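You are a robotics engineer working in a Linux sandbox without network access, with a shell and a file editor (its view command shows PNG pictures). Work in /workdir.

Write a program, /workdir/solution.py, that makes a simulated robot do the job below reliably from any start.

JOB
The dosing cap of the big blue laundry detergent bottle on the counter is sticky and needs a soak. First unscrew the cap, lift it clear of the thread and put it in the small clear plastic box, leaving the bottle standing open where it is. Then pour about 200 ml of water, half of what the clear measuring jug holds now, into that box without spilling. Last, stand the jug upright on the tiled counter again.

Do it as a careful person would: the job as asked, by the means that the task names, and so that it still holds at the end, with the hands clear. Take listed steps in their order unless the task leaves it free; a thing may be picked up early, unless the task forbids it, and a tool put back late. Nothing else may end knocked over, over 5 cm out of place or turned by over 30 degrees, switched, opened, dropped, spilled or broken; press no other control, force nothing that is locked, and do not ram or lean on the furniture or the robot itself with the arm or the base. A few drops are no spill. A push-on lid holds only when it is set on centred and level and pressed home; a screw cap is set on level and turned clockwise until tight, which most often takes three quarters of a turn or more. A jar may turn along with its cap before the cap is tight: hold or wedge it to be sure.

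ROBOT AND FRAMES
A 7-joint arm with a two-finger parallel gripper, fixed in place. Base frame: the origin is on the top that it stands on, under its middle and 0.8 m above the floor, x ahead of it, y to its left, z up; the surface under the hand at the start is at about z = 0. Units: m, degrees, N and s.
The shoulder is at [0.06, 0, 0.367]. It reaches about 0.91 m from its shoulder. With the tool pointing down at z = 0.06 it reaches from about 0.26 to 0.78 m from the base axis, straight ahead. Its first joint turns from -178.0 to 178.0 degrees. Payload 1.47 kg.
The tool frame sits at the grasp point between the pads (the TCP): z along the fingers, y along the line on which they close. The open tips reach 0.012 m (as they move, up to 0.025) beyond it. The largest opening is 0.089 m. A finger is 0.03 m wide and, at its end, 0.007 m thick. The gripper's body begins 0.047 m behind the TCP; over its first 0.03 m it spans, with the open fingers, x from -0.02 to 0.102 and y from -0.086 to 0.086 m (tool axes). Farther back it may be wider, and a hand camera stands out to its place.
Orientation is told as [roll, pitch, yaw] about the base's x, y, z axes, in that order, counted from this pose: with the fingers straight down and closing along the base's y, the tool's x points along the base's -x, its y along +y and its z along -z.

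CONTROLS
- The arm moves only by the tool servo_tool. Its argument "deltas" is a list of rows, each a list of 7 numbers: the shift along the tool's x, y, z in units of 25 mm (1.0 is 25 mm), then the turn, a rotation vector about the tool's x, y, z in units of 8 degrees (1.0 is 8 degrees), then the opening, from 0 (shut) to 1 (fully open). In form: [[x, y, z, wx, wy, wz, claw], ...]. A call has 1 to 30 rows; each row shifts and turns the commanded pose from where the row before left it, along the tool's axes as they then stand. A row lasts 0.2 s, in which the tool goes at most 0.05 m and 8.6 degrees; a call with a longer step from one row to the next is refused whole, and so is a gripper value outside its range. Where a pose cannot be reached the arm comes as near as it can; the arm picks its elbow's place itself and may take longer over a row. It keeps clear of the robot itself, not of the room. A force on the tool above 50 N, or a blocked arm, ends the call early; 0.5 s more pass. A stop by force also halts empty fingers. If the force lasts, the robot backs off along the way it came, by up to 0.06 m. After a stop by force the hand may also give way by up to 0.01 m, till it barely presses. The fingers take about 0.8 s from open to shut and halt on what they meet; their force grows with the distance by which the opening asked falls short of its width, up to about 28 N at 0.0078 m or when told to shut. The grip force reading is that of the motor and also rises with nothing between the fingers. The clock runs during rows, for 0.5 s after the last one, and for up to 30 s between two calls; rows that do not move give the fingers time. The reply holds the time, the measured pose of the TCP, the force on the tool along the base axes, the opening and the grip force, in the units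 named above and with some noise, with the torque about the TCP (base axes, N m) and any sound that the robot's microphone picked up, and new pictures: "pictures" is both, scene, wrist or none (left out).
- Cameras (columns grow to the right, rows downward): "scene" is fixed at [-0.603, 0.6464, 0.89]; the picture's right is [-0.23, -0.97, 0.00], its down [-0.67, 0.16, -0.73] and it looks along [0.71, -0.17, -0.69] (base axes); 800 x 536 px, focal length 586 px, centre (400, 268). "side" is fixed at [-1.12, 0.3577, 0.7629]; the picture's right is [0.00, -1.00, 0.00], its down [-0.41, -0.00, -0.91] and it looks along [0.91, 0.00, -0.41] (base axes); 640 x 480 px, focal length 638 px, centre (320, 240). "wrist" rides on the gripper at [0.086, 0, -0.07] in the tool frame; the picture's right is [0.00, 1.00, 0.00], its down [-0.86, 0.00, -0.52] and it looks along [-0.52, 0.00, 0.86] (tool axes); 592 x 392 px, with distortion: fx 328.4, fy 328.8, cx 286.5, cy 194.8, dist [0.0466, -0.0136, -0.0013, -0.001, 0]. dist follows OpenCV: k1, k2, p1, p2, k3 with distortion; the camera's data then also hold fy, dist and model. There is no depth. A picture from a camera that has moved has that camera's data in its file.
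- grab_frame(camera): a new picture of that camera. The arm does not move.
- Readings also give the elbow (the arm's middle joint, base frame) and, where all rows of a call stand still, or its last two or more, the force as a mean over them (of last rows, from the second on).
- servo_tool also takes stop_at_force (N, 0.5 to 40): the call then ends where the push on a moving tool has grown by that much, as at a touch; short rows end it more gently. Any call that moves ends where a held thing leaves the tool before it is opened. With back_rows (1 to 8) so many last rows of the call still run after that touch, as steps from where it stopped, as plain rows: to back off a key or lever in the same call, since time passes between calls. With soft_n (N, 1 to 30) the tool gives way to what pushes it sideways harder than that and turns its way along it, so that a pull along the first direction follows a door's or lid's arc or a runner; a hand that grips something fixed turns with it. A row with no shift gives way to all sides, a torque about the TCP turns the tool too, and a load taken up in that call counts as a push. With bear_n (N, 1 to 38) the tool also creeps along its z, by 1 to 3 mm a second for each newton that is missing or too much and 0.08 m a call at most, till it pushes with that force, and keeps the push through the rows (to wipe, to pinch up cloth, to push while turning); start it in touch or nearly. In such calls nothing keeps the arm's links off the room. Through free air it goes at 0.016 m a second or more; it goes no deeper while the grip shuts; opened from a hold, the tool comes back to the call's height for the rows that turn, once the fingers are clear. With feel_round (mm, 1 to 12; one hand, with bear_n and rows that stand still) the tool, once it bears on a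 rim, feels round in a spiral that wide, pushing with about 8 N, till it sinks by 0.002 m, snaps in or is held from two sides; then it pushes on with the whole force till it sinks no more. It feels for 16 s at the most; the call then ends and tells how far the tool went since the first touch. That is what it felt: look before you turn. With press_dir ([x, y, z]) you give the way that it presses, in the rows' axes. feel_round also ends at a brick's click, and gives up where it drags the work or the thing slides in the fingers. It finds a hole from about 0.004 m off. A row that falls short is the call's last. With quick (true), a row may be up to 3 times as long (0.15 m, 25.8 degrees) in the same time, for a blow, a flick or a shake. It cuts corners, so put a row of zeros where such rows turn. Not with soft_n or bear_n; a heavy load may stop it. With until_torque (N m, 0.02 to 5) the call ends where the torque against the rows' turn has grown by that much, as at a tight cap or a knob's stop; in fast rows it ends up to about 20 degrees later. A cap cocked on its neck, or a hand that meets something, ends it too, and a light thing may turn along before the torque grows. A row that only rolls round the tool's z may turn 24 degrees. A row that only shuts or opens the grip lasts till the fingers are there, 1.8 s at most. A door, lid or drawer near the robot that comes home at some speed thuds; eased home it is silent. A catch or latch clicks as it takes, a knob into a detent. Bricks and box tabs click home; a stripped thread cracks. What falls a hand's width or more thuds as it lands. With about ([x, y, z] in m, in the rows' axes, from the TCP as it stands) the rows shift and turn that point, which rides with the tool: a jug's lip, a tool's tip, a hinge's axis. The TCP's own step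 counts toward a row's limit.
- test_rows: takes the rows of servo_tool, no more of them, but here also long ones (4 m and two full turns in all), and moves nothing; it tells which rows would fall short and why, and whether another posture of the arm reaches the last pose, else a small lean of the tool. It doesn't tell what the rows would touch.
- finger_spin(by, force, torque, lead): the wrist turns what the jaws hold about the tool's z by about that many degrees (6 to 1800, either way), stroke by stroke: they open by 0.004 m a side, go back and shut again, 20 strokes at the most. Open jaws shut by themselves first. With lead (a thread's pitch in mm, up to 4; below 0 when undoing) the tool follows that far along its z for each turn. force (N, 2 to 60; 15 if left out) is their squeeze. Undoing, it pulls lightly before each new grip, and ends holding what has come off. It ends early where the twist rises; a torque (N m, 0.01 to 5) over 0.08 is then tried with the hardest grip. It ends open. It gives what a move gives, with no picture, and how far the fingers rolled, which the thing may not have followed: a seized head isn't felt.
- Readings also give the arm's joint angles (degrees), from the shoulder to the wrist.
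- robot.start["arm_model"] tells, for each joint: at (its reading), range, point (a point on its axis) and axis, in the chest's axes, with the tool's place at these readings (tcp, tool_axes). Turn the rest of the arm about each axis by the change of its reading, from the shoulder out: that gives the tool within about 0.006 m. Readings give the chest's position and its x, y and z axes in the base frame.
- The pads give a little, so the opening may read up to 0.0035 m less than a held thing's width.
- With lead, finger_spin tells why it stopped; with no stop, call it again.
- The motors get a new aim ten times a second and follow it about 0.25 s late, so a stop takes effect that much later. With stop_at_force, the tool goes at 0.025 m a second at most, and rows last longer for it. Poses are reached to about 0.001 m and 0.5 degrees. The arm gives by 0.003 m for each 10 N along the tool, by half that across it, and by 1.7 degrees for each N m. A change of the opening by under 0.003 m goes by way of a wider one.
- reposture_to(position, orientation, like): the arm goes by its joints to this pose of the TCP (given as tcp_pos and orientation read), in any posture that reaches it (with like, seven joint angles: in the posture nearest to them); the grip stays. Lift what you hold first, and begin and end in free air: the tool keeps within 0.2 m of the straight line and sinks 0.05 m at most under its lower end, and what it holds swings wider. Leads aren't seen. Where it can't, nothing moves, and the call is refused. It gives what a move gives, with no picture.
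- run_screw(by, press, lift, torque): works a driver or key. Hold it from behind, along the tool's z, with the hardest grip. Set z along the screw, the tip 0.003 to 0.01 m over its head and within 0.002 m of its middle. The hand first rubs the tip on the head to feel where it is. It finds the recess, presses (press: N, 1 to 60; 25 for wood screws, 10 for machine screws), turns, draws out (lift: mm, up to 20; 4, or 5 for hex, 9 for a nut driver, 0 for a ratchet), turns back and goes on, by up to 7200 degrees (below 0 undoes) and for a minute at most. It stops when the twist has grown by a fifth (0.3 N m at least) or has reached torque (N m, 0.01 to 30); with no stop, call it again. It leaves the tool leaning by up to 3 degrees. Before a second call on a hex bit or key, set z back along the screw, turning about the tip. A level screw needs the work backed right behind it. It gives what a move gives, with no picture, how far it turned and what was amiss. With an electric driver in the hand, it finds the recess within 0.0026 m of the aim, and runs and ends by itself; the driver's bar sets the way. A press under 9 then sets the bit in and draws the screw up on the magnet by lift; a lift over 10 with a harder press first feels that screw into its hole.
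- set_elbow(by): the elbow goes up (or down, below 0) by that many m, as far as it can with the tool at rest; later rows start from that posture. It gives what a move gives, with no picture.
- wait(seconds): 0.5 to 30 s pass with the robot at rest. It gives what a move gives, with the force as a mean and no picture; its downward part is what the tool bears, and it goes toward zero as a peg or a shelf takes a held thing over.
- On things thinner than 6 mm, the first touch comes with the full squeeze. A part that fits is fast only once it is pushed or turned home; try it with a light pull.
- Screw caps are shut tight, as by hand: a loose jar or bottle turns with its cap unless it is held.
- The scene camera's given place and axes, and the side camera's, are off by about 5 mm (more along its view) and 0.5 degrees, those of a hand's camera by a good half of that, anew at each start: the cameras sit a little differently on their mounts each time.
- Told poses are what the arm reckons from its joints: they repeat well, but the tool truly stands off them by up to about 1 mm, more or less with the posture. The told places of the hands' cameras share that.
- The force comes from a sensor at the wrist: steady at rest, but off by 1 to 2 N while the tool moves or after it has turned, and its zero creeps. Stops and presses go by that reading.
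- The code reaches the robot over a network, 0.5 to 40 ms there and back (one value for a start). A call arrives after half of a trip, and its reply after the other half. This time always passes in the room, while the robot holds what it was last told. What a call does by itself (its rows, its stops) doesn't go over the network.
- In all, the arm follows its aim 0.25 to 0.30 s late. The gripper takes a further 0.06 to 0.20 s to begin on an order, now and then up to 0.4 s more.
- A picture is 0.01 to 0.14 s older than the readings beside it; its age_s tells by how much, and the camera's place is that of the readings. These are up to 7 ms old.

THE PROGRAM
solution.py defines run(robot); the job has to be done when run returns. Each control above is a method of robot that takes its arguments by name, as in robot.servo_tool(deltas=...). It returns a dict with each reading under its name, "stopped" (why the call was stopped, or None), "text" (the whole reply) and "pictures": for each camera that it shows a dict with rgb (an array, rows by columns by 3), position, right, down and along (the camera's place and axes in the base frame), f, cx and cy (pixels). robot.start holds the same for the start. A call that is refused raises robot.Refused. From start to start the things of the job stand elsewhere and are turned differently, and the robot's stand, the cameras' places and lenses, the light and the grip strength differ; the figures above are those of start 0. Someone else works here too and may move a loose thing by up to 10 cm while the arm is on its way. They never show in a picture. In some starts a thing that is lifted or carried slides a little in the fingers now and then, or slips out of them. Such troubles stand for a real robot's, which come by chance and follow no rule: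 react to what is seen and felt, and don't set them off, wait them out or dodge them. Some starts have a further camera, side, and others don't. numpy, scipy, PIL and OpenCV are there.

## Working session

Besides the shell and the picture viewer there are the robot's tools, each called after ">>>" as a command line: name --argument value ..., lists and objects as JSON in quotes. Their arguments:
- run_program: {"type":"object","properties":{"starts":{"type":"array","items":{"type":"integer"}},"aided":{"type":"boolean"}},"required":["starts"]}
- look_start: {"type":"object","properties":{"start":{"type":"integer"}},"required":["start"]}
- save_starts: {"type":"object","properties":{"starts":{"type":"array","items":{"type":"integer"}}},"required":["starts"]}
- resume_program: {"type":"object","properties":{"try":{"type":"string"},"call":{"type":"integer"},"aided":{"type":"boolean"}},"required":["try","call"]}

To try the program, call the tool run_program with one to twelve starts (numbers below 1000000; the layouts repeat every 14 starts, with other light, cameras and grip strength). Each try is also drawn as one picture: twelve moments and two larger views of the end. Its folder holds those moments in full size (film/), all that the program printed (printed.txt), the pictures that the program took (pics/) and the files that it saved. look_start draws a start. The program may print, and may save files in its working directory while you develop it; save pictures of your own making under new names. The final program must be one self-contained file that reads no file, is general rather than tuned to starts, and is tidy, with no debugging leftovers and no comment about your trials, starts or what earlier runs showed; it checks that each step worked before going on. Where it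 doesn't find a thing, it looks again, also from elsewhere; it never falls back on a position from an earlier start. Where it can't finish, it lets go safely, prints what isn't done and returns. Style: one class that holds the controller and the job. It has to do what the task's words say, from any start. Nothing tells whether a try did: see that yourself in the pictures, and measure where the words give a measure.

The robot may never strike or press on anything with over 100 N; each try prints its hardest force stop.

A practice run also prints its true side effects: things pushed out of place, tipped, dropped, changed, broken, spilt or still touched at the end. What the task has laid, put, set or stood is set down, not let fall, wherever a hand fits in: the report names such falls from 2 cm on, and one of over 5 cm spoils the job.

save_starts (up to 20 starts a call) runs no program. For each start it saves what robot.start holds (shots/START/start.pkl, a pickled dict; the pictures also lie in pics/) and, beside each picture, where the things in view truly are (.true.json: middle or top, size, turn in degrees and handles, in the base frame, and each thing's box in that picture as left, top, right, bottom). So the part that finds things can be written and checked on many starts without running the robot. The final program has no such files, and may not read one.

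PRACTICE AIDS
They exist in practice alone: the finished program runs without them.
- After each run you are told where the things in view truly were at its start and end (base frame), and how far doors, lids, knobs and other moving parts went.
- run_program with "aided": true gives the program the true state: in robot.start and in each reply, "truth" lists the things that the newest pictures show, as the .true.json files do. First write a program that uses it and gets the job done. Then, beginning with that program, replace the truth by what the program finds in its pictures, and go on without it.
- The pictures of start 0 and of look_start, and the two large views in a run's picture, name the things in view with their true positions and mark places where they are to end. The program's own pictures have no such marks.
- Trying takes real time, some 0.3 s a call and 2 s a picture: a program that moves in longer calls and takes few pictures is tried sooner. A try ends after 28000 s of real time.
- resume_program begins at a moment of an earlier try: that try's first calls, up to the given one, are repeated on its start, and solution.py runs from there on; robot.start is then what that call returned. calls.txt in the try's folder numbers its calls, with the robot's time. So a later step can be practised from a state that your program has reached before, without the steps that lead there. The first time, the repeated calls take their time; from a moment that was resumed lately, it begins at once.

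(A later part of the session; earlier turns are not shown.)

```bash
cd /workdir; sed -n 1000,1412p solution.py
```

```text
        """Turn the hand about the cap's axis to a swing, rising with a thread's pitch."""
        start = wrap(bearing(self.tool[:3, 1]) - bearing(self.cap_grip(lean, 0)[:3, 1]))
        self.move([shift(z=pitch * (swing - start) / 360) @ self.cap_grip(lean, swing)
                   for swing in np.linspace(start, end, 5)])

    def grip_cap(self):
        if not 2 * CAP_RADIUS - 0.007 < self.grip(0) < 2 * CAP_RADIUS + 0.004:
            raise RuntimeError("the fingers didn't close on the cap")

    def turn_cap_back(self, lean, first, degrees):
        self.swing_round_cap(lean, first + degrees)
        self.grip_cap()
        self.swing_round_cap(lean, first)
        self.grip(CAP_OPENING)

    def loosen_cap(self, lean, first):
        """Break the cap loose while pressing the bottle on the counter, so that it can't turn."""
        for press in (22, 27, 32):
            rest, down = self.reading["moment"][2], (-self.tool[2, :3]).tolist()
            self.grip_cap()
            self.twist(0, 1, bear_n=press, soft_n=1, press_dir=down)
            self.twist(6, 1, bear_n=press, soft_n=2, press_dir=down)
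            self.twist(18, 3, bear_n=press, soft_n=3, press_dir=down)
            loose = abs(self.reading["moment"][2] - rest) < 0.4
            self.twist(0, 1, bear_n=1, soft_n=3, press_dir=down)
            self.grip(CAP_OPENING)
            self.swing_round_cap(lean, first)
            turned = self.bottle_turn()
            if turned is None:
                raise RuntimeError("the bottle shifted under the hand")
            if loose and turned < 15:
                return
            if turned > 8:
                self.turn_cap_back(lean, first, turned)
        raise RuntimeError("the cap didn't come loose")

    def pull_cap(self):
        """Lift the cap clear of the neck with a light pull; tells whether the thread let it go."""
        self.held, self.trail = "cap", [self.aim]
        free = self.follow([shift(z=0.055) @ self.aim], stop_at_force=5)
        self.expect("cap")
        if not free and self.tool[2, 3] > self.trail[0][2, 3] + 0.01:
            raise RuntimeError("the cap caught on the neck")
        return free

    def unscrew_cap(self):
        """Turn the cap stroke by stroke until it comes off."""
        lean, first, last = self.reach_cap()
        if self.cap_turned > THREAD_TURN:  # A cap that fell back on its neck jams till it's seated.
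            self.turn_cap_back(lean, first, min(25, last - first))
        self.loosen_cap(lean, first)
        for _ in range(1200 // (last - first)):
            self.grip_cap()
            self.swing_round_cap(lean, last, THREAD_PITCH)
            self.cap_turned += last - first
            if self.cap_turned > THREAD_TURN and self.pull_cap():
                return
            self.grip(CAP_OPENING)
            self.swing_round_cap(lean, first)
        raise RuntimeError("the cap didn't come off its thread")

    def best_pose(self, poses, costs, *left_out):
        """The one of some poses for holding the cap that suits the arm best."""
        joints, solved = self.inverse(np.array(poses))
        costs = costs + self.posture_cost(joints, solved, self.blocks(*left_out), 0.003, 0.07)
        if not np.isfinite(costs.min()):
            raise RuntimeError("there is no room for the hand")
        return poses[np.argmin(costs)]

    def set_cap_down(self):
        """Set the held cap on the floor of the box, at the end that is farther from the arm."""
        lean = np.degrees(np.arcsin(self.tool[2, 0]))
        for _ in range(4):
            box = standing(self.places["box"])
            end = np.sign((box[:2, 3] - self.shoulder[:2]) @ box[:2, 1])
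            spot = box @ shift(0, 0.02 * end, BOX_FLOOR + CAP_HEIGHT - CAP_GRIP_DEPTH)
            ways = list(itertools.product((0, 180), (0, -20, 20), {min(lean, 35), 20}))
            poses = [spot @ turn("z", a + b) @ turn("y", c) @ DOWN for a, b, c in ways]
            costs = [abs(b) / 60 + abs(c - lean) / 8 for _, b, c in ways]
            pose = self.best_pose(poses, costs, "box")
            self.travel(pose @ shift(z=-0.2))
            if self.still_there("box", self.look()):
                pose = shift(*(self.places["box"][:2] - box[:2, 3])) @ pose
                self.move([shift(z=0.11) @ pose, shift(z=0.08) @ pose])
                self.follow([shift(z=-0.012) @ pose], stop_at_force=3)
                self.expect("cap")
                resting = self.tool[2, 3] < pose[2, 3] + 0.03
                if resting:
                    self.grip(self.reading["opening"] + 0.011)
                self.move([shift(z=0.11) @ pose], 0.02)
                if resting:
                    return
            self.locate("box")
        raise RuntimeError("the cap didn't go into the box")

    def pick_cap_up(self):
        self.locate("cap", CLOSE_HEIGHT)
        spot = standing(self.places["cap"], 0.03)
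        ways = list(itertools.product(range(0, 360, 15), (-20, 0, 20, 35)))
        pose = self.best_pose([spot @ turn("z", a) @ turn("y", b) @ DOWN for a, b in ways],
                              [abs(wrap(4 * a)) / 45 + abs(b) / 20 for a, b in ways])
        self.grip(0.078)
        self.travel(shift(z=0.08) @ pose)
        if self.follow([pose], stop_at_force=4) and self.grip(0) > CAP_HEIGHT - 0.005:
            self.held = "cap"
        self.move([shift(z=0.1) @ pose], 0.02)

    def bring_cap(self):
        if "cap" in self.places:
            self.pick_cap_up()
        else:
            self.unscrew_cap()
        self.expect("cap")
        self.steps_done = 1
        self.set_cap_down()

    def find_cap(self):
        """Look for the cap in the box, then elsewhere; tells whether it lies off its bottle."""
        self.grip(FULL_OPENING)
        place, score = best_of(self.sightings("cap", self.locate("box", CLOSE_HEIGHT)))
        self.places.pop("cap", None)
        if score > 0.8 * SURE["cap"]:
            self.places["cap"] = place
        else:
            self.locate("bottle")
            self.attempt(self.locate, "cap")
        return "cap" in self.places

    def put_cap_in_box(self):
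        for _ in range(4):
            self.attempt(self.bring_cap)
            if self.find_cap() and (np.abs(self.cap_in_box()) < np.array(BOX_HALF) - 0.02).all():
                return
        raise RuntimeError("the cap isn't in the box")

    def cap_in_box(self):
        """The cap's place in the box's frame."""
        return transform(np.linalg.inv(standing(self.places["box"])), self.places["cap"])[:2]

    # ---- The jug ----

    def carry(self, poses, step, spin=8.0):
        """Take the held jug through some poses."""
        self.move([pose @ pinch_poses(self.hold) for pose in poses], step, spin)
        if self.reading["opening"] < self.gripped - 0.0023:
            self.trail[0][:2, 3] = self.places["jug"][:2]  # It now hangs right under the fingers.
            raise RuntimeError("the jug has slid down to the finger tips")

    def pouring(self, yaw, tilt):
        """The jug's pose with its lip over the free end of the box, as low as its foot allows."""
        box = standing(self.places["box"])
        spot = box[:2, 3] + 0.033 * box[:2, 1] * np.sign(box[:2, 1] @ self.free_end)
        x, y = spot + 0.012 * turn("z", yaw)[:2, 0]
        z = np.interp(tilt, (0, 15, 30, 45, 54, 62), (0.255, 0.225, 0.18, 0.135, 0.117, 0.105))
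        return standing((x, y, yaw), z) @ turn("y", -tilt) @ shift(*-JUG_LIP)

    @staticmethod
    def jug_routes(start, end, swing):
        """Ways for the upright jug between two poses, each with the cost of its detour."""
        across = np.cross((0, 0, 1), end[:3, 3] - start[:3, 3])
        across /= max(np.linalg.norm(across), 1e-6)
        for height, bow in itertools.product((0.11, 0.14, 0.33), (0, 0.08, -0.08, 0.16, -0.16)):
            lifts = [shift(z=(height - start[2, 3]) * s) @ start for s in np.linspace(0, 1, 5)]
            level = []
            for share in np.linspace(0, 1, 21)[1:]:
                x, y, _ = (start[:3, 3] + share * (end[:3, 3] - start[:3, 3])
                           + bow * np.sin(np.pi * share) * across)
                level.append(standing((x, y, bearing(start[:3, 0]) + share * swing), height))
            drops = [blend(level[-1], end, s) for s in np.linspace(0, 1, 5)[1:]]
            yield 8 * (height - 0.11) + 3 * abs(bow), lifts + level + drops

    def clutter(self, yaw, views):
        """The share of coloured things on the counter where the tilted jug's foot would hang."""
        patch = [(x, y, -0.04) for x in np.linspace(0, 0.11, 9)
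                 for y in np.linspace(-0.06, 0.06, 9)]
        points = transform(self.pouring(yaw, 0), patch)
        return max(sample(view["vivid"], project(view, points)).mean() for view in views)

    def plan_pour(self, views):
        """The hold, the route to the box and the yaw for pouring that suit the arm best."""
        jug, blocks = standing(self.places["jug"]), self.blocks("jug")
        holds = [(side * around, PINCH_HEIGHT, lean, 0, 0, side * facing)
                 for side in (-1, 1) for around in (52, 72, 92, 107)
                 for facing, lean in ((-90, 0), (-90, 12), (-90, 25), (90, 0))]
        pinches = pinch_poses(holds)
        approach = np.array([[jug @ p @ shift(z=-d) for d in (0.08, 0.04, 0)] for p in pinches])
        joints, solved = self.sweep(approach)
        grip_costs = self.posture_cost(joints, solved, blocks, 0.008, PINCH_OPENING).max(1)
        grip_costs += [0.5 * ((abs(around) - 85) / 35) ** 2 + (around * facing > 0) - 0.01 * lean
                       for around, _, lean, _, _, facing in holds]
        yaws, tilts = np.arange(0, 360, 15), np.linspace(0, 69, 12)
        pours = np.array([[self.pouring(yaw, tilt) for tilt in tilts] for yaw in yaws])
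        side_costs = 60 * np.array([self.clutter(yaw, views) for yaw in yaws])
        pairs = []
        for k in np.flatnonzero(np.isfinite(grip_costs)):
            tilted, reached = self.sweep(pours @ pinches[k])
            costs = self.posture_cost(tilted, reached, blocks, 0.012, 0.0, jug_balls(pinches[k]))
            whirl = np.maximum(np.abs(np.diff(tilted, axis=1)).max((1, 2)) / 6 - 1.5, 0)
            costs = grip_costs[k] + costs.max(1) + side_costs + whirl
            for n in np.flatnonzero(np.isfinite(costs)):
                change = tilted[n, 0] - joints[k, -1]
                rough = change[0] - change[6]
                swing = rough + wrap(yaws[n] - self.places["jug"][2] - rough)
                pairs.append((costs[n] + abs(swing) / 200, k, n, swing))
        least, plan = np.inf, None
        for cost, k, n, swing in sorted(pairs)[:60]:
            if cost > least:
                break
            detours, routes = zip(*self.jug_routes(jug, pours[n, 0], swing))
            carried, reached = self.sweep(routes @ pinches[k], joints[[k] * len(routes), -1])
            costs = self.posture_cost(carried, reached, blocks, 0.008, 0.0,
                                      jug_balls(pinches[k], 0.01))
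            costs = cost + np.array(detours) + costs[:, 2:].max(1)
            if costs.min() < least:
                least, plan = costs.min(), (holds[k], routes[np.argmin(costs)], yaws[n])
        if plan is None:
            raise RuntimeError("there is no way to bring the jug to the box")
        return plan

    def take_jug(self):
        """Pinch the jug's wall and lift it off the counter; gives its route and pouring yaw."""
        for _ in range(4):
            self.hold, route, yaw = self.plan_pour([self.look("scene")])
            pinch, planned = pinch_poses(self.hold), self.places["jug"]
            self.grip(PINCH_OPENING)
            self.travel(route[0] @ pinch @ shift(z=-0.08))
            if (self.still_there("jug", self.look())
                    and abs(wrap(self.places["jug"][2] - planned[2])) < 10):
                jug = standing(self.places["jug"])
                route[:5] = [jug @ np.linalg.inv(route[0]) @ pose for pose in route[:5]]
                self.move([jug @ pinch @ shift(z=-0.065)], 0.015)
                if self.follow([jug @ pinch], stop_at_force=4) and self.lift_jug(jug):
                    return route, yaw
                self.grip(PINCH_OPENING)
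                self.move([jug @ pinch @ shift(z=-0.08)], 0.015)
            self.locate("jug")
        raise RuntimeError("the fingers didn't get hold of the jug")

    def lift_jug(self, jug):
        """Shut the fingers and lift a little; tells whether the jug came along."""
        empty = self.load()
        if not 0.002 < self.grip(0) < 0.012:
            return False
        self.held = "jug"
        self.carry([shift(z=0.025) @ jug], 0.005)
        if self.load() - empty > 2 or self.measure_hold():
            return True
        self.lower_jug(jug)
        return False

    def lower_jug(self, jug):
        if self.follow([shift(z=-0.02) @ jug @ pinch_poses(self.hold)], 0.003, stop_at_force=4):
            raise RuntimeError("the jug didn't meet the counter")

    def measure_hold(self):
        """See how the jug sits between the pads, where it may slide; tells whether it is seen."""
        view, found = self.look(), []
        for height, lean in ((0, 0), (0.005, -13), (0.017, 0), (0.005, 13), (0.01, -26)):
            guess = np.add(self.hold, (0, height, lean, 0, 0, 0))
            found.append(find_held_jug(view, self.tool, guess))
            hold, score = best_of(found)
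            if score > SURE["held jug"]:
                break
        if score < 0.65 * SURE["held jug"]:
            return False
        change = hold - self.hold
        slid = (np.abs(change[:3]) > (4, 0.006, 2)).any()
        self.hold = hold if slid else self.hold + 0.4 * change
        return True

    def check_hold(self):
        if not self.measure_hold():
            raise RuntimeError("the jug isn't seen where it was gripped")

    def box_in_place(self):
        """Whether the box under the held jug stands where it was seen last."""
        if self.still_there("box", self.look()):
            return True
        place, _ = best_of([found for camera in self.cameras for found in
                            self.sightings("box", self.look(camera), self.places["box"], 0.12)])
        return place is not None and apart(place, self.places["box"]) < 0.03

    def jug_tilt(self):
        return np.degrees(np.arccos((self.tool @ np.linalg.inv(pinch_poses(self.hold)))[2, 2]))

    def tip_jug(self, yaw, goal):
        """Tilt the jug about its lip to a goal and right it again."""
        def tilt_through(tilts, spin):
            self.carry([self.pouring(yaw, tilt) for tilt in tilts], 0.01, spin)

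        tilt_through(range(3, 43, 3), 3)
        self.measure_hold()
        tilt_through([46, 50], 1.5)
        before, aim = self.load(), goal - 3
        for pause in (3, 5, 5, 5):
            tilt_through(np.linspace(self.jug_tilt(), aim, 4)[1:], 0.4)
            poured = (before - self.load(pause)) / 0.00981
            lag = aim - self.jug_tilt()
            self.measure_hold()
            if self.jug_tilt() > goal - 0.4 or poured > POUR_ML + 30:
                break
            aim = goal + np.clip(lag / 2, -0.4, 0.4)
        self.water, self.steps_done = WATER_ML - POUR_ML, 3
        tilt_through([58, 54, 50, 45], 3)
        self.measure_hold()
        tilt_through(range(42, -1, -3), 3)

    def pour_once(self, goal):
        route, yaw = self.take_jug()
        self.carry([route[4]], 0.006)
        self.carry(route[5:], 0.02, 5)
        self.check_hold()
        if self.box_in_place():
            self.tip_jug(yaw, goal)
        self.carry(route[:3:-1], 0.02, 5)
        self.carry([shift(z=0.035) @ route[0]], 0.01)
        self.check_hold()
        self.carry([shift(z=0.015) @ route[0]], 0.005, 2)
        self.lower_jug(route[0])
        self.grip(PINCH_OPENING)
        self.move([self.tool @ shift(z=-0.08)], 0.02)

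    def read_jug(self):
        """Find the jug standing on the counter and see how much it holds."""
        self.grip(FULL_OPENING)
        for swing in (0, 60, -60):
            self.locate("jug", CLOSE_HEIGHT)
            view = self.go_and_look((*self.places["jug"][:2], LOOK_AT["jug"]), 0.24, swing)
            if self.still_there("jug", view):
                ml, score = find_water(view, self.places["jug"])
                if score > 0.018:
                    self.water = ml
                    break
        return self.water

    def pour_water(self):
        """Ends with the jug on the counter; gives the ml that it has lost."""
        box = standing(self.places["box"])
        self.free_end = -np.copysign(1, self.cap_in_box()[1]) * box[:2, 1]
        goal = tilt_keeping(WATER_ML - POUR_ML) + POUR_HEAD
        self.locate("bottle")
        full = np.clip(self.read_jug(), WATER_ML - 20, WATER_ML + 20)
        for _ in range(4):
            self.attempt(self.pour_once, goal)
            poured = full - self.read_jug()
            if poured > POUR_ML - 22:
                if self.steps_done < 3:
                    raise RuntimeError("the jug has lost its water, but not by a finished pour")
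                return poured
            self.steps_done = 2
            goal += 0.7 * (poured > POUR_ML / 2)
            self.locate("box")
        raise RuntimeError(f"only {max(poured, 0):.0f} ml were poured")

    # ---- The job ----

    def attempt(self, step, *arguments):
        """Do a step; if it goes wrong, get the hand free for another look."""
        try:
            step(*arguments)
        except (RuntimeError, self.robot.Refused) as trouble:
            print(f"Looking again: {trouble}.")
            self.let_go()

    def way_back(self):
        """The way that the hand has come since it shut, less its loops, to above its start.

        A jug that has slid may hang low, so it goes back higher than it came.
        """
        lift, short = (0.04, 0.06) if self.held == "jug" else (0.0, 0.04)
        way, trail = [], self.trail
        while trail:
            near = [d < 0.025 and a < 15 for d, a in (gap(pose, trail[-1]) for pose in trail)]
            way.append(trail[-1])
            trail = trail[:near.index(True)]
        while way and way[-1][2, 3] < self.trail[0][2, 3] + short:
            way.pop()
        if not way:
            return [self.aim]
        return [shift(z=lift) @ pose for pose in way + [shift(z=short) @ self.trail[0]]]

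    def let_go(self):
        """Take what the hand holds back the way it came, set it down there and draw back."""
        for _ in range(2):
            if not self.held or self.follow(self.way_back(), 0.02, 3):
                break
        if self.held:
            drop = self.tool[2, 3] - self.trail[0][2, 3] + 0.01
            self.follow([shift(z=-drop) @ self.aim], stop_at_force=4)
        self.grip(self.reading["opening"] + 0.025)
        if self.tool[2, 3] < TRAVEL_HEIGHT - 0.07:
            self.follow([self.aim @ shift(z=-0.07)], 0.02)
        self.rise()

    def run(self):
        try:
            self.find_things()
            self.put_cap_in_box()
            self.steps_done = 2
            poured = self.pour_water()
            self.steps_done = 4
            self.rise()
            print(f"Done: the cap soaks in about {poured:.0f} ml and the jug stands again.")
        except (RuntimeError, self.robot.Refused) as trouble:
            print(f"Stopped: {trouble}. Not done: {', '.join(STEPS[self.steps_done:])}.")
            try:
                self.let_go()
            except (RuntimeError, self.robot.Refused) as further:
                print(f"The hand could not draw back: {further}.")


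def run(robot):
    CapSoaker(robot).run()
```

View /workdir/runs/036_start405/film.png

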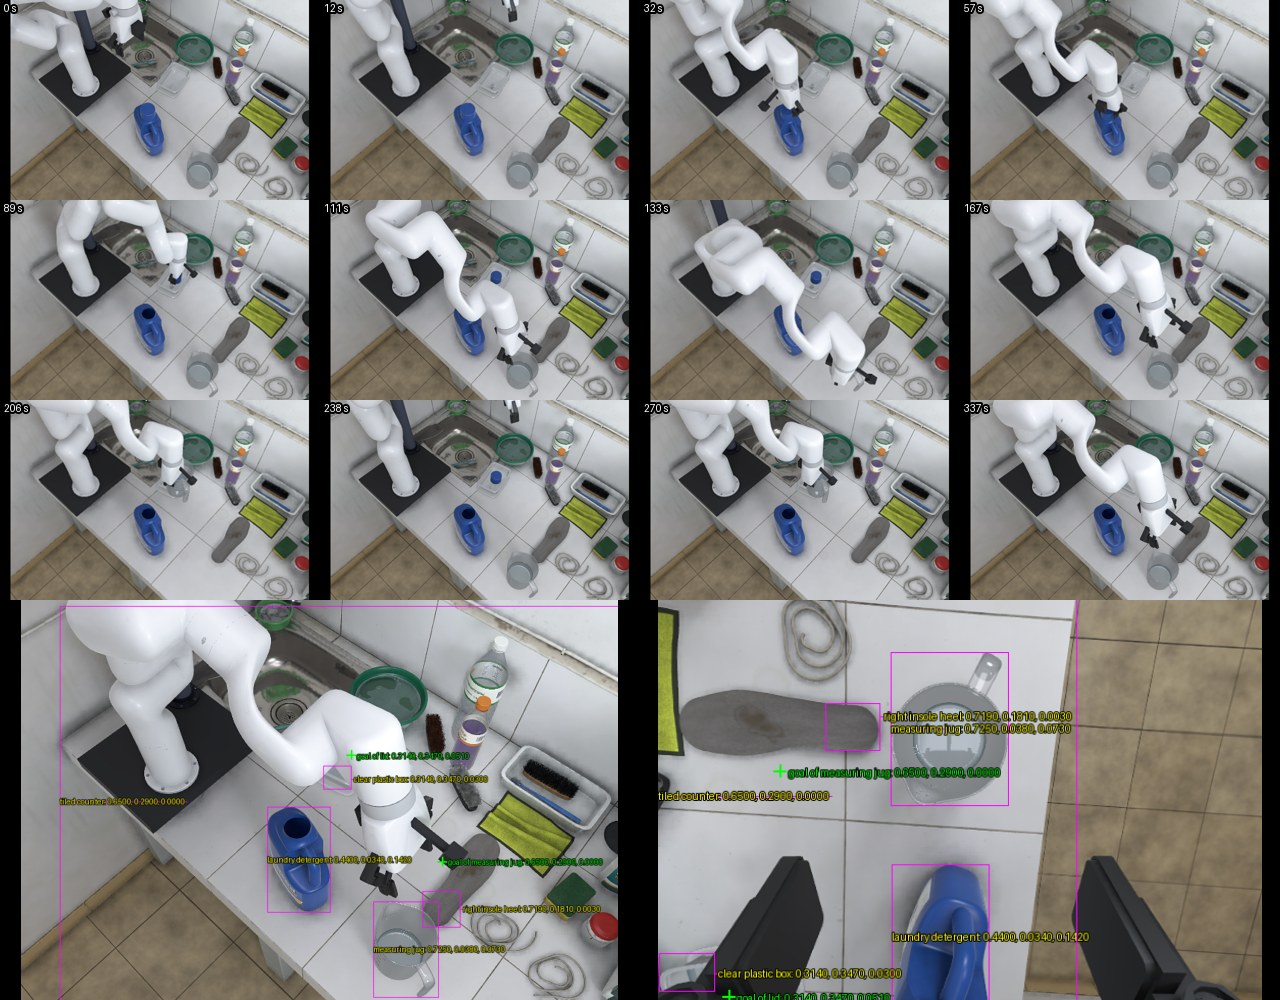

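```bash
cd /workdir; sed -n 400,1000p solution.py
```

```text
    votes = {}
    for z in np.unique(outline[:, 0, 2]):
        spots = unproject(view, pixels, z)
        way = np.round(bearing(unproject(view, onward, z) - spots) / 180 * ways).astype(int) % ways
        cells = np.round((spots - corner) / cell + rim).astype(int)
        inside = ((cells >= 0) & (cells < size + 2 * rim)).all(1)
        maps = np.zeros((ways, size + 2 * rim, size + 2 * rim), np.float32)
        np.maximum.at(maps, (way[inside], *cells[inside].T), strength[inside])
        maps = np.maximum(maps, 0.6 * np.maximum(np.roll(maps, 1, 0), np.roll(maps, -1, 0)))
        votes[z] = [np.maximum(m, 0.7 * cv2.dilate(m, None)) for m in maps]
        votes[z] = np.array(votes[z]) - cv2.blur(np.mean(votes[z], 0), (7, 7))
    scores = np.zeros((len(yaws), size, size), np.float32)
    for score, yaw in zip(scores, yaws):
        for (a, b), z in zip(transform(turn("z", yaw), outline), outline[:, 0, 2]):
            i, j = np.round((a + b)[:2] / 2 / cell + rim).astype(int)
            score += votes[z][round(bearing(b - a) / 180 * ways) % ways][i:i + size, j:j + size]
    spots = np.dstack([corner + cell * np.indices((size, size)).transpose(1, 2, 0),
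                       np.full((size, size), np.mean(list(votes)))])
    murky = cv2.blur(sample(view["murk"], project(view, spots)), (19, 19))
    best, places = scores.max(0) * (1 - murky), []
    for _ in range(count):
        i, j = np.unravel_index(np.argmax(best), best.shape)
        places.append(np.r_[spots[i, j, :2], yaws[scores[:, i, j].argmax()]])
        best[max(i - 5, 0):i + 6, max(j - 5, 0):j + 6] = -np.inf
    return places


def find_box(view, centre, reach):
    """Places of the clear box with how well each fits."""
    outline = dashes(loop(0.0555, 0.083, 0.022, BOX_RIM), loop(0.0445, 0.068, 0.014, BOX_FLOOR))

    def fit(places):
        return edge_match(view, outline, standing(places)) * (1 - murk(view, places, 0.02))

    return [climb(fit, place, (0.001, 0.001, 1.2), (4, 4, 3), 3)
            for place in search(view, outline, np.arange(0, 180, 6), centre, reach)]


def find_jug(view, centre, reach, ml):
    """Places of the upright jug with how well each fits."""
    level = water_level(ml)
    rounds = [circle(JUG_FOOT_RADIUS, 0.002), circle(jug_radius(level) - JUG_WALL, level)]
    body = dashes(circle(JUG_RIM_RADIUS - 0.0005, JUG_HEIGHT), *rounds)

    def fit(outline):
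        return lambda places: edge_match(view, outline, standing(places))

    found = []
    for place in search(view, body, [0], centre, reach):
        sides = flanks(view, standing(place), (JUG_FOOT_RADIUS, 0), (JUG_RIM_RADIUS, JUG_HEIGHT))
        outline = np.vstack([body, dashes(*sides)]) if sides else body
        place, score = climb(fit(outline), place, (0.001, 0.001, 0), (6, 6, 0), 3)
        turned = np.vstack([jug_rim(), jug_handle()])
        found.append((climb(fit(turned), place, (0.0007, 0.0007, 1.5), (1, 1, 120), 2)[0], score))
    return found


def find_mount(view, tool):
    """How the hand's camera sits off its told pose, from the outline of the open fingers."""
    outline = transform(np.linalg.inv(view["pose"]) @ tool,
                        dashes(FINGER_OUTLINE, FINGER_OUTLINE * (1, -1, 1), spacing=0.0015))

    def fit(moves):
        return edge_match(view, outline, view["pose"] @ small_moves(-moves), "edges")

    rough, _ = climb(fit, np.zeros(6), (0.0006, 0.0006, 0.0014, 0, 0, 0), (12, 12, 7, 0, 0, 0), 1)
    return climb(fit, rough, (0.0003, 0.0003, 0.0006, 0, 0, 0.25), (2, 2, 2, 0, 0, 3), 3)


def largest_blob(mask):
    labels, _ = ndimage.label(cv2.morphologyEx(np.uint8(mask), cv2.MORPH_CLOSE, np.ones((5, 5))))
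    largest = 1 + np.argmax(np.bincount(labels.ravel(), minlength=2)[1:])
    return np.uint8(ndimage.binary_fill_holes(labels == largest))


def silhouette(view, parts, pose):
    """The pixels that some convex parts cover."""
    mask = np.zeros(view["blue"].shape, np.uint8)
    for part in parts:
        corners = np.int32(16 * project(view, transform(pose, part)))
        cv2.fillConvexPoly(mask, cv2.convexHull(corners), 1, shift=4)
    return mask


def bottle_parts():
    lower = np.vstack([loop(0.082, 0.045, 0.035, 0), loop(0.081, 0.044, 0.035, 0.12)])
    upper = np.vstack([loop(0.081, 0.044, 0.035, 0.12), loop(0.079, 0.043, 0.035, 0.17),
                       loop(0.068, 0.039, 0.033, 0.205), circle(0.03, 0.24)])
    upper[:, 0] = np.minimum(upper[:, 0], 0.027)
    handle = [(x, y, z) for y in (-0.009, 0.009)
              for x, z in ((0.02, 0.12), (0.075, 0.12), (0.073, 0.2), (0.06, 0.22), (0.02, 0.23))]
    cap = np.vstack([circle(CAP_RADIUS, 0.24), circle(CAP_RADIUS, CAP_TOP)])
    return [lower[1::3], upper[1::3], handle, cap[1::3]]


def overlap(view, blob, parts):
    """A score for places of a shape: how well it covers a blob, of which a part may be hidden."""
    area = cv2.countNonZero(blob)

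    def fit(places):
        masks = (silhouette(view, parts, pose) for pose in standing(places))
        return [cv2.countNonZero(mask & blob) / (0.6 * area + 0.4 * cv2.countNonZero(mask | blob))
                for mask in masks]

    return fit


def find_bottle(view, guess=None):
    """The place of the blue bottle with how well it fits, in a list of one or none."""
    blob = largest_blob(view["blue"])
    if blob.sum() < 600:
        return []
    fit = overlap(view, blob, bottle_parts())
    if guess is None or fit([guess])[0] < 0.8:
        middle = unproject(view, np.mean(np.nonzero(blob), 1)[::-1], 0.17)[0]
        guess = climb(fit, (*middle, 0), (0.02, 0.02, 40), (4, 4, 4), 3)[0]
    place, score = best_of([climb(fit, guess + (0, 0, flip), (0.004, 0.004, 8), (2, 2, 3), 3)
                            for flip in (0, 180)])
    sides = flanks(view, standing(place), (CAP_RADIUS, CAP_TOP - CAP_HEIGHT), CAP_EDGE)
    outline = dashes(circle(*CAP_EDGE), *sides, spacing=0.003)
    place, _ = climb(lambda tries: edge_match(view, outline, standing(tries), "edges"),
                     place, (0.0006, 0.0006, 0), (12, 12, 0), 3)
    return [(place, score)]


def find_loose_cap(view, bottle):
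    """The place of the cap, standing or lying off its bottle, in a list of one or none."""
    hidden = cv2.dilate(silhouette(view, bottle_parts(), standing(bottle)), np.ones((25, 25)))
    blob = largest_blob(ndimage.binary_opening(view["blue"] & (hidden == 0), np.ones((9, 9))))
    if blob.sum() < 150:
        return []
    upright = np.vstack([circle(CAP_RADIUS, 0.003), circle(CAP_EDGE[0], CAP_HEIGHT + 0.003)])[::2]
    lying = transform(shift(-0.023, 0, CAP_RADIUS) @ turn("y", 90), upright)
    middle = unproject(view, np.mean(np.nonzero(blob), 1)[::-1], 0.026)[0]
    return [best_of([climb(overlap(view, blob, [shape]), (*middle, 0), (0.003, 0.003, 20),
                           (2, 2, turns), 3) for shape, turns in ((upright, 0), (lying, 4))])]


def in_mouth(view, jug, points):
    """Which points of the jug are seen through its mouth."""
    mouth = cv2.erode(silhouette(view, [jug_rim()[:, 0]], jug), np.ones((15, 15)))
    return sample(mouth, project(view, transform(jug, points))) > 0


def find_held_jug(view, tool, hold):
    """The hold on the jug as it is now, and how well that fits."""
    hold = np.r_[hold[:3], 0, 0, np.copysign(90, hold[5])]
    spans = np.array([12, 0.014, 9, 0.0025, 2, 2, 0.027])
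    jug = tool @ np.linalg.inv(pinch_poses(hold))
    foot = dashes(circle(JUG_FOOT_RADIUS, 0.002), spacing=0.003)
    foot = foot[~in_mouth(view, jug, foot[:, 0])]  # Under water it isn't where it seems to be.
    sides = flanks(view, jug, (JUG_FOOT_RADIUS, 0), (JUG_RIM_RADIUS, JUG_HEIGHT))
    outline = np.vstack([jug_rim(), foot] + [dashes(side) for side in sides])
    seen = sample(np.ones_like(view["teal"]), project(view, transform(jug, outline[:, 0]))) > 0

    def fit(tries):
        poses = tool @ np.linalg.inv(pinch_poses(tries[:, :6]))
        return (edge_match(view, outline[seen], poses) + 0.3 * shore_match(view, poses, tries[:, 6])
                - 0.03 * np.abs((tries[:, :3] - hold[:3]) / spans[:3]).sum(1))

    best, score = evolve(fit, np.r_[hold, 0.033], spans)
    return best[:6], score


def find_water(view, place):
    """The ml in the standing jug, from the teal edge of its water, and how distinct that is."""
    level = water_level(POUR_ML)
    rays = circle(1.0, 0.0)
    rays = rays[in_mouth(view, standing(place), circle(jug_radius(level), level))]
    if len(rays) < 30:
        return 0.0, 0.0

    def fit(centres):
        radii = jug_radius(centres[:, 2, None, None]) - JUG_WALL
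        inner, outer = (sample(view["teal"], project(view, centres[:, None] + (radii + d) * rays))
                        for d in (-0.001, 0.001))
        return (inner - outer).mean(1)

    surface, score = evolve(fit, (*place[:2], 0.04), (0.004, 0.004, 0.028))
    return water_below(surface[2]), score


class CapSoaker:
    """The arm's controller and the job."""

    def __init__(self, robot):
        self.robot = robot
        self.reading = robot.start
        self.aim = self.tool
        self.claw = float(np.clip(robot.start["opening"] / FULL_OPENING, 0, 1))
        model, chest = robot.start["arm_model"], np.array(robot.start["chest position"])
        self.model_joints = np.array(model["at"])
        self.model_points = np.array(model["point"]) + chest
        self.model_axes = np.array(model["axis"]) / np.linalg.norm(model["axis"], axis=1)[:, None]
        self.model_tool = shift(*(model["tcp"] + chest))
        self.model_tool[:3, :3] = Rotation.from_matrix(np.array(model["tool_axes"]).T).as_matrix()
        self.limits = np.array(model["range"])
        self.shoulder = self.model_points[1]
        self.cameras = [camera for camera in robot.start["pictures"] if camera != "wrist"]
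        self.mounts = []
        self.places = {}
        self.cap_turned = 0
        self.free_end = None
        self.water = WATER_ML
        self.held = None
        self.gripped = robot.start["opening"]
        self.hold = None
        self.trail = []
        self.steps_done = 0

    # ---- Readings and moves ----

    @property
    def tool(self):
        pose = shift(*self.reading["tcp_pos"])
        angles = self.reading["orientation"]
        pose[:3, :3] = Rotation.from_euler("xyz", angles, degrees=True).as_matrix()
        return pose @ DOWN

    @property
    def joints(self):
        return np.array(self.reading["joint angles"])

    def rows(self, start, poses):
        rows = []
        for before, after in zip([start, *poses], poses):
            step = np.linalg.inv(before) @ after
            twist = Rotation.from_matrix(step[:3, :3]).as_rotvec(degrees=True)
            rows.append([*map(float, step[:3, 3] / 0.025), *map(float, twist / 8), self.claw])
        return rows

    def note(self, reading):
        """Take in a reply, and notice if what the hand held is gone."""
        self.reading = reading
        if reading["opening"] < 0.002 or "left the tool" in (reading["stopped"] or ""):
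            self.held = None

    def follow(self, poses, step=0.04, spin=8.0, **options):
        """Send the tool through some poses; tells whether it got to the last one."""
        path, retries = resample([self.aim, *poses], step, spin, ease=not options), 2
        while path:
            part = path[:30]
            self.note(self.robot.servo_tool(deltas=self.rows(self.aim, part), **options))
            stopped = self.reading["stopped"] or ""
            misses = np.array([gap(self.tool, pose) for pose in part]) / (0.002, 1.2)
            arrived = not stopped and misses[-1].max() < 5
            astray = arrived and retries and self.claw > 0 and misses[-1].max() > 1
            done = len(part) if arrived and not astray else np.argmin(misses.sum(1))
            self.aim = part[-1] if done == len(part) else self.tool
            self.trail, path = self.trail + path[:done], path[done:]
            if retries and "robot's body" in stopped:
                self.note(self.robot.set_elbow(by=-0.01))
            elif not arrived:
                return False
            if done < len(part):
                path, retries = resample([self.aim, *path], step, spin), retries - 1
        return True

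    def move(self, poses, step=0.04, spin=8.0):
        held = self.held
        if not self.follow(poses, step, spin):
            raise RuntimeError(f"a move ended early ({self.reading['stopped'] or 'out of reach'})")
        self.expect(held)

    def expect(self, held):
        if self.held != held:
            raise RuntimeError(f"the {held} slipped out of the hand")

    def grip(self, width):
        self.claw = float(np.clip(width / FULL_OPENING, 0, 1))
        self.held, self.trail = None, [self.aim]
        self.note(self.robot.servo_tool(deltas=[[0, 0, 0, 0, 0, 0, self.claw]]))
        self.gripped = self.reading["opening"]
        return self.gripped

    def load(self, seconds=0.6):
        """The downward force on the resting tool."""
        held = self.held
        self.note(self.robot.wait(seconds=seconds))
        self.expect(held)
        return -self.reading.get("mean force", self.reading["wrist_force"])[2]

    def reposture(self, joints):
        """Go by the joints to another posture, drawing the elbow in where it passes the post."""
        stops = [self.joints, joints]
        if self.elbow_room(np.linspace(*stops, 20)).min() < 0.02:
            tuck = np.array([0, 1, 0, -1, 0, 0, 0])
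            stops[1:1] = [stop + tuck * (np.clip(stop[1], -25, 10) - stop[1]) for stop in stops]
        for start, end in zip(stops, stops[1:]):
            count = int(np.abs(end - start)[:4].max() // 50) + 1
            if np.abs(end - start).max() > 1:
                for leg in np.linspace(start, end, 8 * count + 1)[1:].reshape(count, 8, 7):
                    self.go_by_joints(leg)

    def go_by_joints(self, leg):
        """Next to the post this takes rows instead, since those keep the arm clear of it."""
        held, poses = self.held, list(self.forward(leg)[0])
        if self.elbow_room(leg).min() < 0.02:
            return self.move(poses)
        angles = Rotation.from_matrix((poses[-1] @ DOWN)[:3, :3]).as_euler("xyz", degrees=True)
        try:
            self.note(self.robot.reposture_to(position=poses[-1][:3, 3].tolist(),
                                              orientation=angles.tolist(), like=leg[-1].tolist()))
        except self.robot.Refused:
            return self.move(poses)
        self.aim = self.tool
        self.trail.append(self.aim)
        self.expect(held)
        if self.reading["stopped"]:
            raise RuntimeError(f"a move ended early ({self.reading['stopped']})")

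    def overhead(self, pose):
        """A pose at travel height above this one, or as near to that as the arm reaches."""
        high = shift(z=max(TRAVEL_HEIGHT - pose[2, 3], 0)) @ pose
        inward = self.shoulder[:2] - pose[:2, 3]
        options = np.array([shift(*(inward * d / np.linalg.norm(inward))) @ high
                            for d in sorted(np.arange(-6, 14) * 0.015, key=abs)])
< truncated lines 318-320 >
...s[best]

    def rise(self):
        if self.tool[2, 3] < TRAVEL_HEIGHT - 0.01:
            self.move([self.overhead(self.tool)[0]])

    def travel(self, pose):
        """Bring the hand to a pose: straight if that way is free, else from above."""
        way = np.array(resample([self.tool, pose], 0.03, 8))
        joints, solved = self.sweep(way[None], self.joints[None])
        same_posture = np.abs(joints[0, -1] - self.inverse(pose[None])[0][0]).max() < 20
        room = self.elbow_room(joints[0])
        free = (self.clearance(self.arm_balls(joints[0]), self.blocks()).min() > 0.015
                and room.min() > min(0.02, room[0], room[-1]) - 0.01)
        if not (solved.all() and same_posture and free and abs(self.joints[2]) < 25
                and self.strain(joints[0]).max() < 1 and gap(self.tool, pose)[0] < 0.25):
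            self.rise()
            self.reposture(self.overhead(pose)[1])
        self.move([pose])

    # ---- The arm's kinematics and its room to move ----

    def forward(self, joints):
        """Tool poses, joint points and joint axes for rows of joint angles."""
        angles = np.radians(joints - self.model_joints)[:, :, None, None]
        rotation, offset = np.tile(np.eye(3), (len(joints), 1, 1)), 0.0
        points, axes = [], []
        for k, (point, axis) in enumerate(zip(self.model_points, self.model_axes)):
            points.append(rotation @ point + offset)
            axes.append(rotation @ axis)
            skew = np.cross(np.eye(3), axis)
            rotation = rotation @ (np.eye(3) + np.sin(angles[:, k]) * skew
                                   + (1 - np.cos(angles[:, k])) * (skew @ skew))
            offset = points[-1] - rotation @ point
        moved = np.tile(np.eye(4), (len(joints), 1, 1))
        moved[:, :3, :3], moved[:, :3, 3] = rotation, offset
        return moved @ self.model_tool, np.stack(points, 1), np.stack(axes, 1)

    def inverse(self, poses, seeds=None):
        """Elbow-up joint angles for tool poses, and which of them reach their pose."""
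        rounds = 8
        if seeds is None:
            rounds = 30
            seeds = np.tile([0.0, 0.0, 0.0, 105.0, 0.0, 75.0, 0.0], (len(poses), 1))
            seeds[:, 0] = bearing(poses[:, :3, 3] - 0.25 * poses[:, :3, 2] - self.shoulder)
            seeds[:, 6] = wrap(seeds[:, 0] - 90 - bearing(poses[:, :3, 1]))
        joints = seeds.astype(float)
        joints[:, 2] = 0.0
        free = [0, 1, 3, 4, 5, 6]
        todo = np.arange(len(poses))
        for _ in range(rounds):
            tool, points, axes = self.forward(joints[todo])
            twist = Rotation.from_matrix(poses[todo, :3, :3] @ tool[:, :3, :3].transpose(0, 2, 1))
            error = np.hstack([poses[todo, :3, 3] - tool[:, :3, 3], 0.3 * twist.as_rotvec()])
            slope = np.concatenate([np.cross(axes, tool[:, None, :3, 3] - points), 0.3 * axes], 2)
            off = np.linalg.norm(error, axis=1) > 5e-4
            todo, error, slope = todo[off], error[off], slope[off][:, free]
            if not len(todo):
                break
            normal = slope @ slope.transpose(0, 2, 1) + 1e-4 * np.eye(6)
            step = np.degrees(np.linalg.solve(normal, slope @ error[..., None])[..., 0])
            step /= np.maximum(np.abs(step).max(1, keepdims=True) / 20, 1)
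            joints[np.ix_(todo, free)] += step
        return joints, ~np.isin(np.arange(len(poses)), todo)

    def sweep(self, paths, seeds=None):
        """Joint angles along equally long paths of tool poses, and where they reach."""
        steps = []
        for k in range(paths.shape[1]):
            steps.append(self.inverse(paths[:, k], seeds))
            seeds = steps[-1][0]
        return np.stack([s[0] for s in steps], 1), np.stack([s[1] for s in steps], 1)

    def strain(self, joints):
        """0 for an easy posture; 1 near a joint's end, stretched out or leaning far back."""
        low, high = self.limits[:, 0] + 10, self.limits[:, 1] - 10
        low[1], low[3], high[3] = -56, 40, self.limits[3, 1] - 3
        return np.maximum(1 - np.minimum(joints - low, high - joints) / 40, 0).max(-1)

    def arm_balls(self, joints, opening=FULL_OPENING, held=None):
        """Centres and radii of balls that cover the forearm, the hand and what it holds."""
        tool, points, axes = self.forward(joints.reshape(-1, 7))
        fingers = [(0, side * (opening / 2 + out), z, radius) for side in (-1, 1)
                   for out, z, radius in ((0.022, -0.045, 0.022), (0.0, 0.005, 0.016))]
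        balls = np.vstack([HAND_BALLS, fingers] + ([] if held is None else [held]))
        hand = balls[:, :3] @ tool[:, :3, :3].transpose(0, 2, 1) + tool[:, None, :3, 3]
        forearm = np.stack([points[:, 5] - back * axes[:, 4] + side * axes[:, 5]
                            for back in (0, 0.09, 0.18) for side in (-0.04, 0.04)], 1)
        centres = np.concatenate([hand, forearm], 1)
        return centres.reshape(*joints.shape[:-1], -1, 3), np.r_[balls[:, 3], [0.055] * 6]

    def elbow_room(self, joints):
        """The gap between the stand's post and the arm round its elbow."""
        _, points, axes = self.forward(joints.reshape(-1, 7))
        upper, elbow, wrist, across = points[:, 2], points[:, 3], points[:, 4], axes[:, 3]
        spots = np.array([0.3 * self.shoulder + 0.7 * upper, upper, elbow + 0.04 * across,
                          elbow - 0.07 * across, 0.7 * elbow + 0.3 * wrist - 0.06 * across])
        return (block_distance(spots, POST).min(0) - 0.055).reshape(joints.shape[:-1])

    def blocks(self, *left_out):
        """The stand and the things of the job as upright blocks."""
        shapes = {
            "bottle": [(0, 0.083, 0.046, 0.03, 0.225), (0, 0.032, 0.032, 0.032, CAP_TOP)],
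            "box": [(0, *BOX_HALF, 0.02, BOX_RIM + 0.002)],
            "jug": [(0, 0.06, 0.06, 0.06, JUG_HEIGHT), (0.014, 0.087, 0.012, 0.01, JUG_HEIGHT)],
            "cap": [],
        }
        blocks = [PLATE, COLUMN, POST]
        for name, place in self.places.items():
            for ahead, *size in [] if name in left_out else shapes[name]:
                blocks.append((*transform(standing(place), (ahead, 0, 0))[:2], place[2], *size))
        return blocks

    @staticmethod
    def clearance(balls, blocks):
        centres, radii = balls
        distances = [centres[..., 2]] + [block_distance(centres, block) for block in blocks]
        return (np.min(distances, 0) - radii).min(-1)

    def straying(self, balls):
        """How far the arm reaches past the work area, where taps, bottles and walls may be."""
        centres, radii = balls
        corners = [self.shoulder[:2]] + [place[:2] for place in self.places.values()]
        leeway = np.interp(centres[..., 2] - radii, (0.2, 0.3, 0.45), (0.19, 0.24, 0.30))
        return (hull_distance(centres, corners) + radii - leeway).max(-1)

    def posture_cost(self, joints, solved, blocks, margin, opening=FULL_OPENING, held=None):
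        """Low for easy postures with room around them; infinite for those that won't do."""
        balls = self.arm_balls(joints, opening, held)
        strain, stray = self.strain(joints), self.straying(balls)
        room = self.clearance(balls, blocks)
        cost = (2 * strain ** 2 + 2 * np.clip(1 - (room - margin) / 0.02, 0, 1) ** 2
                + 2 * np.maximum(1 + stray / 0.05, 0) ** 2
                + 2 * np.clip(0.7 - self.elbow_room(joints) / 0.05, 0, 1.5) ** 2)
        return np.where(solved & (strain < 1) & (room > margin) & (stray < 0.04), cost, np.inf)


    # ---- Looking ----

    def look(self, camera="wrist"):
        picture = self.robot.grab_frame(camera=camera)["pictures"][camera]
        if camera != "wrist":
            return make_view(picture)
        if len(self.mounts) < 3 and self.reading["opening"] > FULL_OPENING - 0.0006:
            mount, score = find_mount(make_view(picture), self.tool)
            self.mounts += [mount] * int(score > 0.35)
        return make_view(picture, np.median(self.mounts or [np.zeros(6)], 0))

    def sightings(self, name, view, centre=(0, 0), reach=0.95):
        """The places where a thing may stand in a picture, each with a score."""
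        if name == "bottle":
            return find_bottle(view, self.places.get("bottle"))
        if name == "cap":
            return find_loose_cap(view, self.places["bottle"])
        if name == "box":
            return find_box(view, centre, reach)
        return find_jug(view, centre, reach, self.water)

    def survey(self, name):
        """Sightings of a thing by the fixed cameras."""
        return [found for camera in self.cameras
                for found in self.sightings(name, self.look(camera))]

    def go_and_look(self, target, height, swing=0):
        """Point the hand's camera at a target from about a height, if the arm can, and look."""
        outward = bearing(np.asarray(target) - self.shoulder)
        poses, costs = [], []
        for side, lean, up in itertools.product(range(-120, 121, 20), range(-20, 71, 10), (0, 0.1)):
            pose = turn("z", outward + 180 + side) @ turn("y", lean) @ DOWN
            eye, sight = transform(pose, [(0.086, 0, -0.07), (-0.39, 0, 0.92)])
            distance = (target[2] - height - up - eye[2]) / sight[2]
            poses.append(shift(*(target - eye - distance * sight)) @ pose)
            costs.append(((side - swing) / 90) ** 2 + ((lean - 20) / 25) ** 2 + 20 * up)
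        joints, solved = self.inverse(np.array(poses))
        costs = costs + self.posture_cost(joints, solved, self.blocks(), 0.03)
        if np.isfinite(costs.min()):
            self.travel(poses[np.argmin(costs)])
        return self.look()

    def locate(self, name, height=LOOKOUT_HEIGHT):
        """Follow up the likeliest places of a thing until the hand's camera is sure of it."""
        leads = [(place, 1.0 if other == name else 0.85 * SURE[name])
                 for other, place in self.places.items()]
        visited = []
        for swing in (0, 0, 60, -60, 0, 100, -100, 30):
            if visited or name not in self.places:
                leads += self.survey(name)
            target, _ = best_of([(place, min(score, 2 * SURE[name])
                                  * 0.6 ** sum(apart(place, v) < 0.08 for v in visited))
                                 for place, score in leads] + [(self.tool[:3, 3], 0.0)])
            view = self.go_and_look((*target[:2], LOOK_AT[name]),
                                    LOOKOUT_HEIGHT if visited else height, swing)
            place, score = best_of(self.sightings(name, view, target, 0.35))
            visited.append(target)
            if place is None:
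                continue
            expected = name in self.places and apart(place, self.places[name]) < 0.03
            if score > SURE[name] * (0.8 if expected else 1.0):
                self.places[name] = place
                return view
            leads.append((place, score))
        raise RuntimeError(f"the {name} was not found")

    def still_there(self, name, view, leeway=0.012):
        """Whether a picture shows a thing where it was; if so, its place is made more exact."""
        before = self.places[name]
        place, score = best_of(self.sightings(name, view, before, 0.11))
        if score < 0.6 * SURE[name] or apart(place, before) > leeway:
            return False
        self.places[name] = place
        return True

    def find_things(self):
        for name in ("bottle", "box", "jug"):
            place, score = best_of(self.survey(name))
            if score > 0.9 * SURE[name]:
                self.places[name] = place
        self.rise()
        self.grip(FULL_OPENING)
        for name in ("box", "bottle", "jug"):
            self.locate(name)

    # ---- The cap ----

    def cap_grip(self, lean, swing):
        x, y, _ = self.places["bottle"]
        outward = bearing(np.array([x, y]) - self.shoulder[:2])
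        return (standing((x, y, outward + 180 + swing), CAP_TOP - CAP_GRIP_DEPTH)
                @ turn("y", lean) @ DOWN)

    def plan_stroke(self):
        """The hand's lean and the swings round the cap's axis between which it can turn."""
        leans, swings = np.arange(-20, 71, 10), np.arange(0, 106, 3)
        paths = np.array([[self.cap_grip(lean, way * swing) for swing in swings]
                          for lean in leans for way in (-1, 1)])
        fine, strokes = True, []
        for lift in (0.0, 0.05):
            joints, solved = self.sweep(shift(z=lift) @ paths)
            fine &= np.isfinite(self.posture_cost(joints, solved, self.blocks("bottle"), 0.015))
        for lean, back, forth in zip(leans, fine[::2], fine[1::2]):
            for span in ndimage.find_objects(ndimage.label(np.r_[back[::-1], forth])[0]):
                first, last = np.r_[-swings[::-1], swings][span][[0, -1]]
                if last - first >= 12:
                    merit = min(last - first, 80) - max(0.3 * lean, -0.6 * lean)
                    strokes.append(((lean, first, last), merit))
        if not strokes:
            raise RuntimeError("the cap is out of reach")
        return best_of(strokes)[0]

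    def twist(self, degrees, spin, **options):
        """Turn the tool about the upright line through its grasp point."""
        up = self.tool[2, :3]
        count = int(np.ceil(abs(degrees) / spin)) or 12
        row = [0, 0, 0, *map(float, up * degrees / count / 8), self.claw]
        self.reading = self.robot.servo_tool(deltas=[row] * count, **options)
        self.aim = self.tool

    def reach_cap(self):
        """Bring the open fingers round the cap; gives the stroke that they can make there."""
        for _ in range(4):
            lean, first, last = self.plan_stroke()
            self.travel(self.overhead(self.cap_grip(lean, (first + last) / 2) @ shift(z=-0.12))[0])
            if self.still_there("bottle", self.look()):
                self.travel(self.cap_grip(lean, first) @ shift(z=-0.065))
                if self.still_there("bottle", self.look()):
                    grip = self.cap_grip(lean, first)
                    self.move([grip @ shift(z=-0.045)], 0.02)
                    if self.follow([grip], stop_at_force=6) and self.bottle_turn() is not None:
                        return lean, first, last
                    self.move([grip @ shift(z=-0.065)], 0.02)
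            self.locate("bottle")
        raise RuntimeError("the hand didn't get round the cap")

    def bottle_turn(self):
        """How far the bottle under the hand has turned; None if it isn't in its place."""
        place, _ = best_of(self.sightings("bottle", self.look()))
        if place is None or apart(place, self.places["bottle"]) > 0.01:
            return None
        return wrap(2 * (place[2] - self.places["bottle"][2])) / 2

    def swing_round_cap(self, lean, end, pitch=0.0):
        """Turn the hand about the cap's axis to a swing, rising with a thread's pitch."""
```

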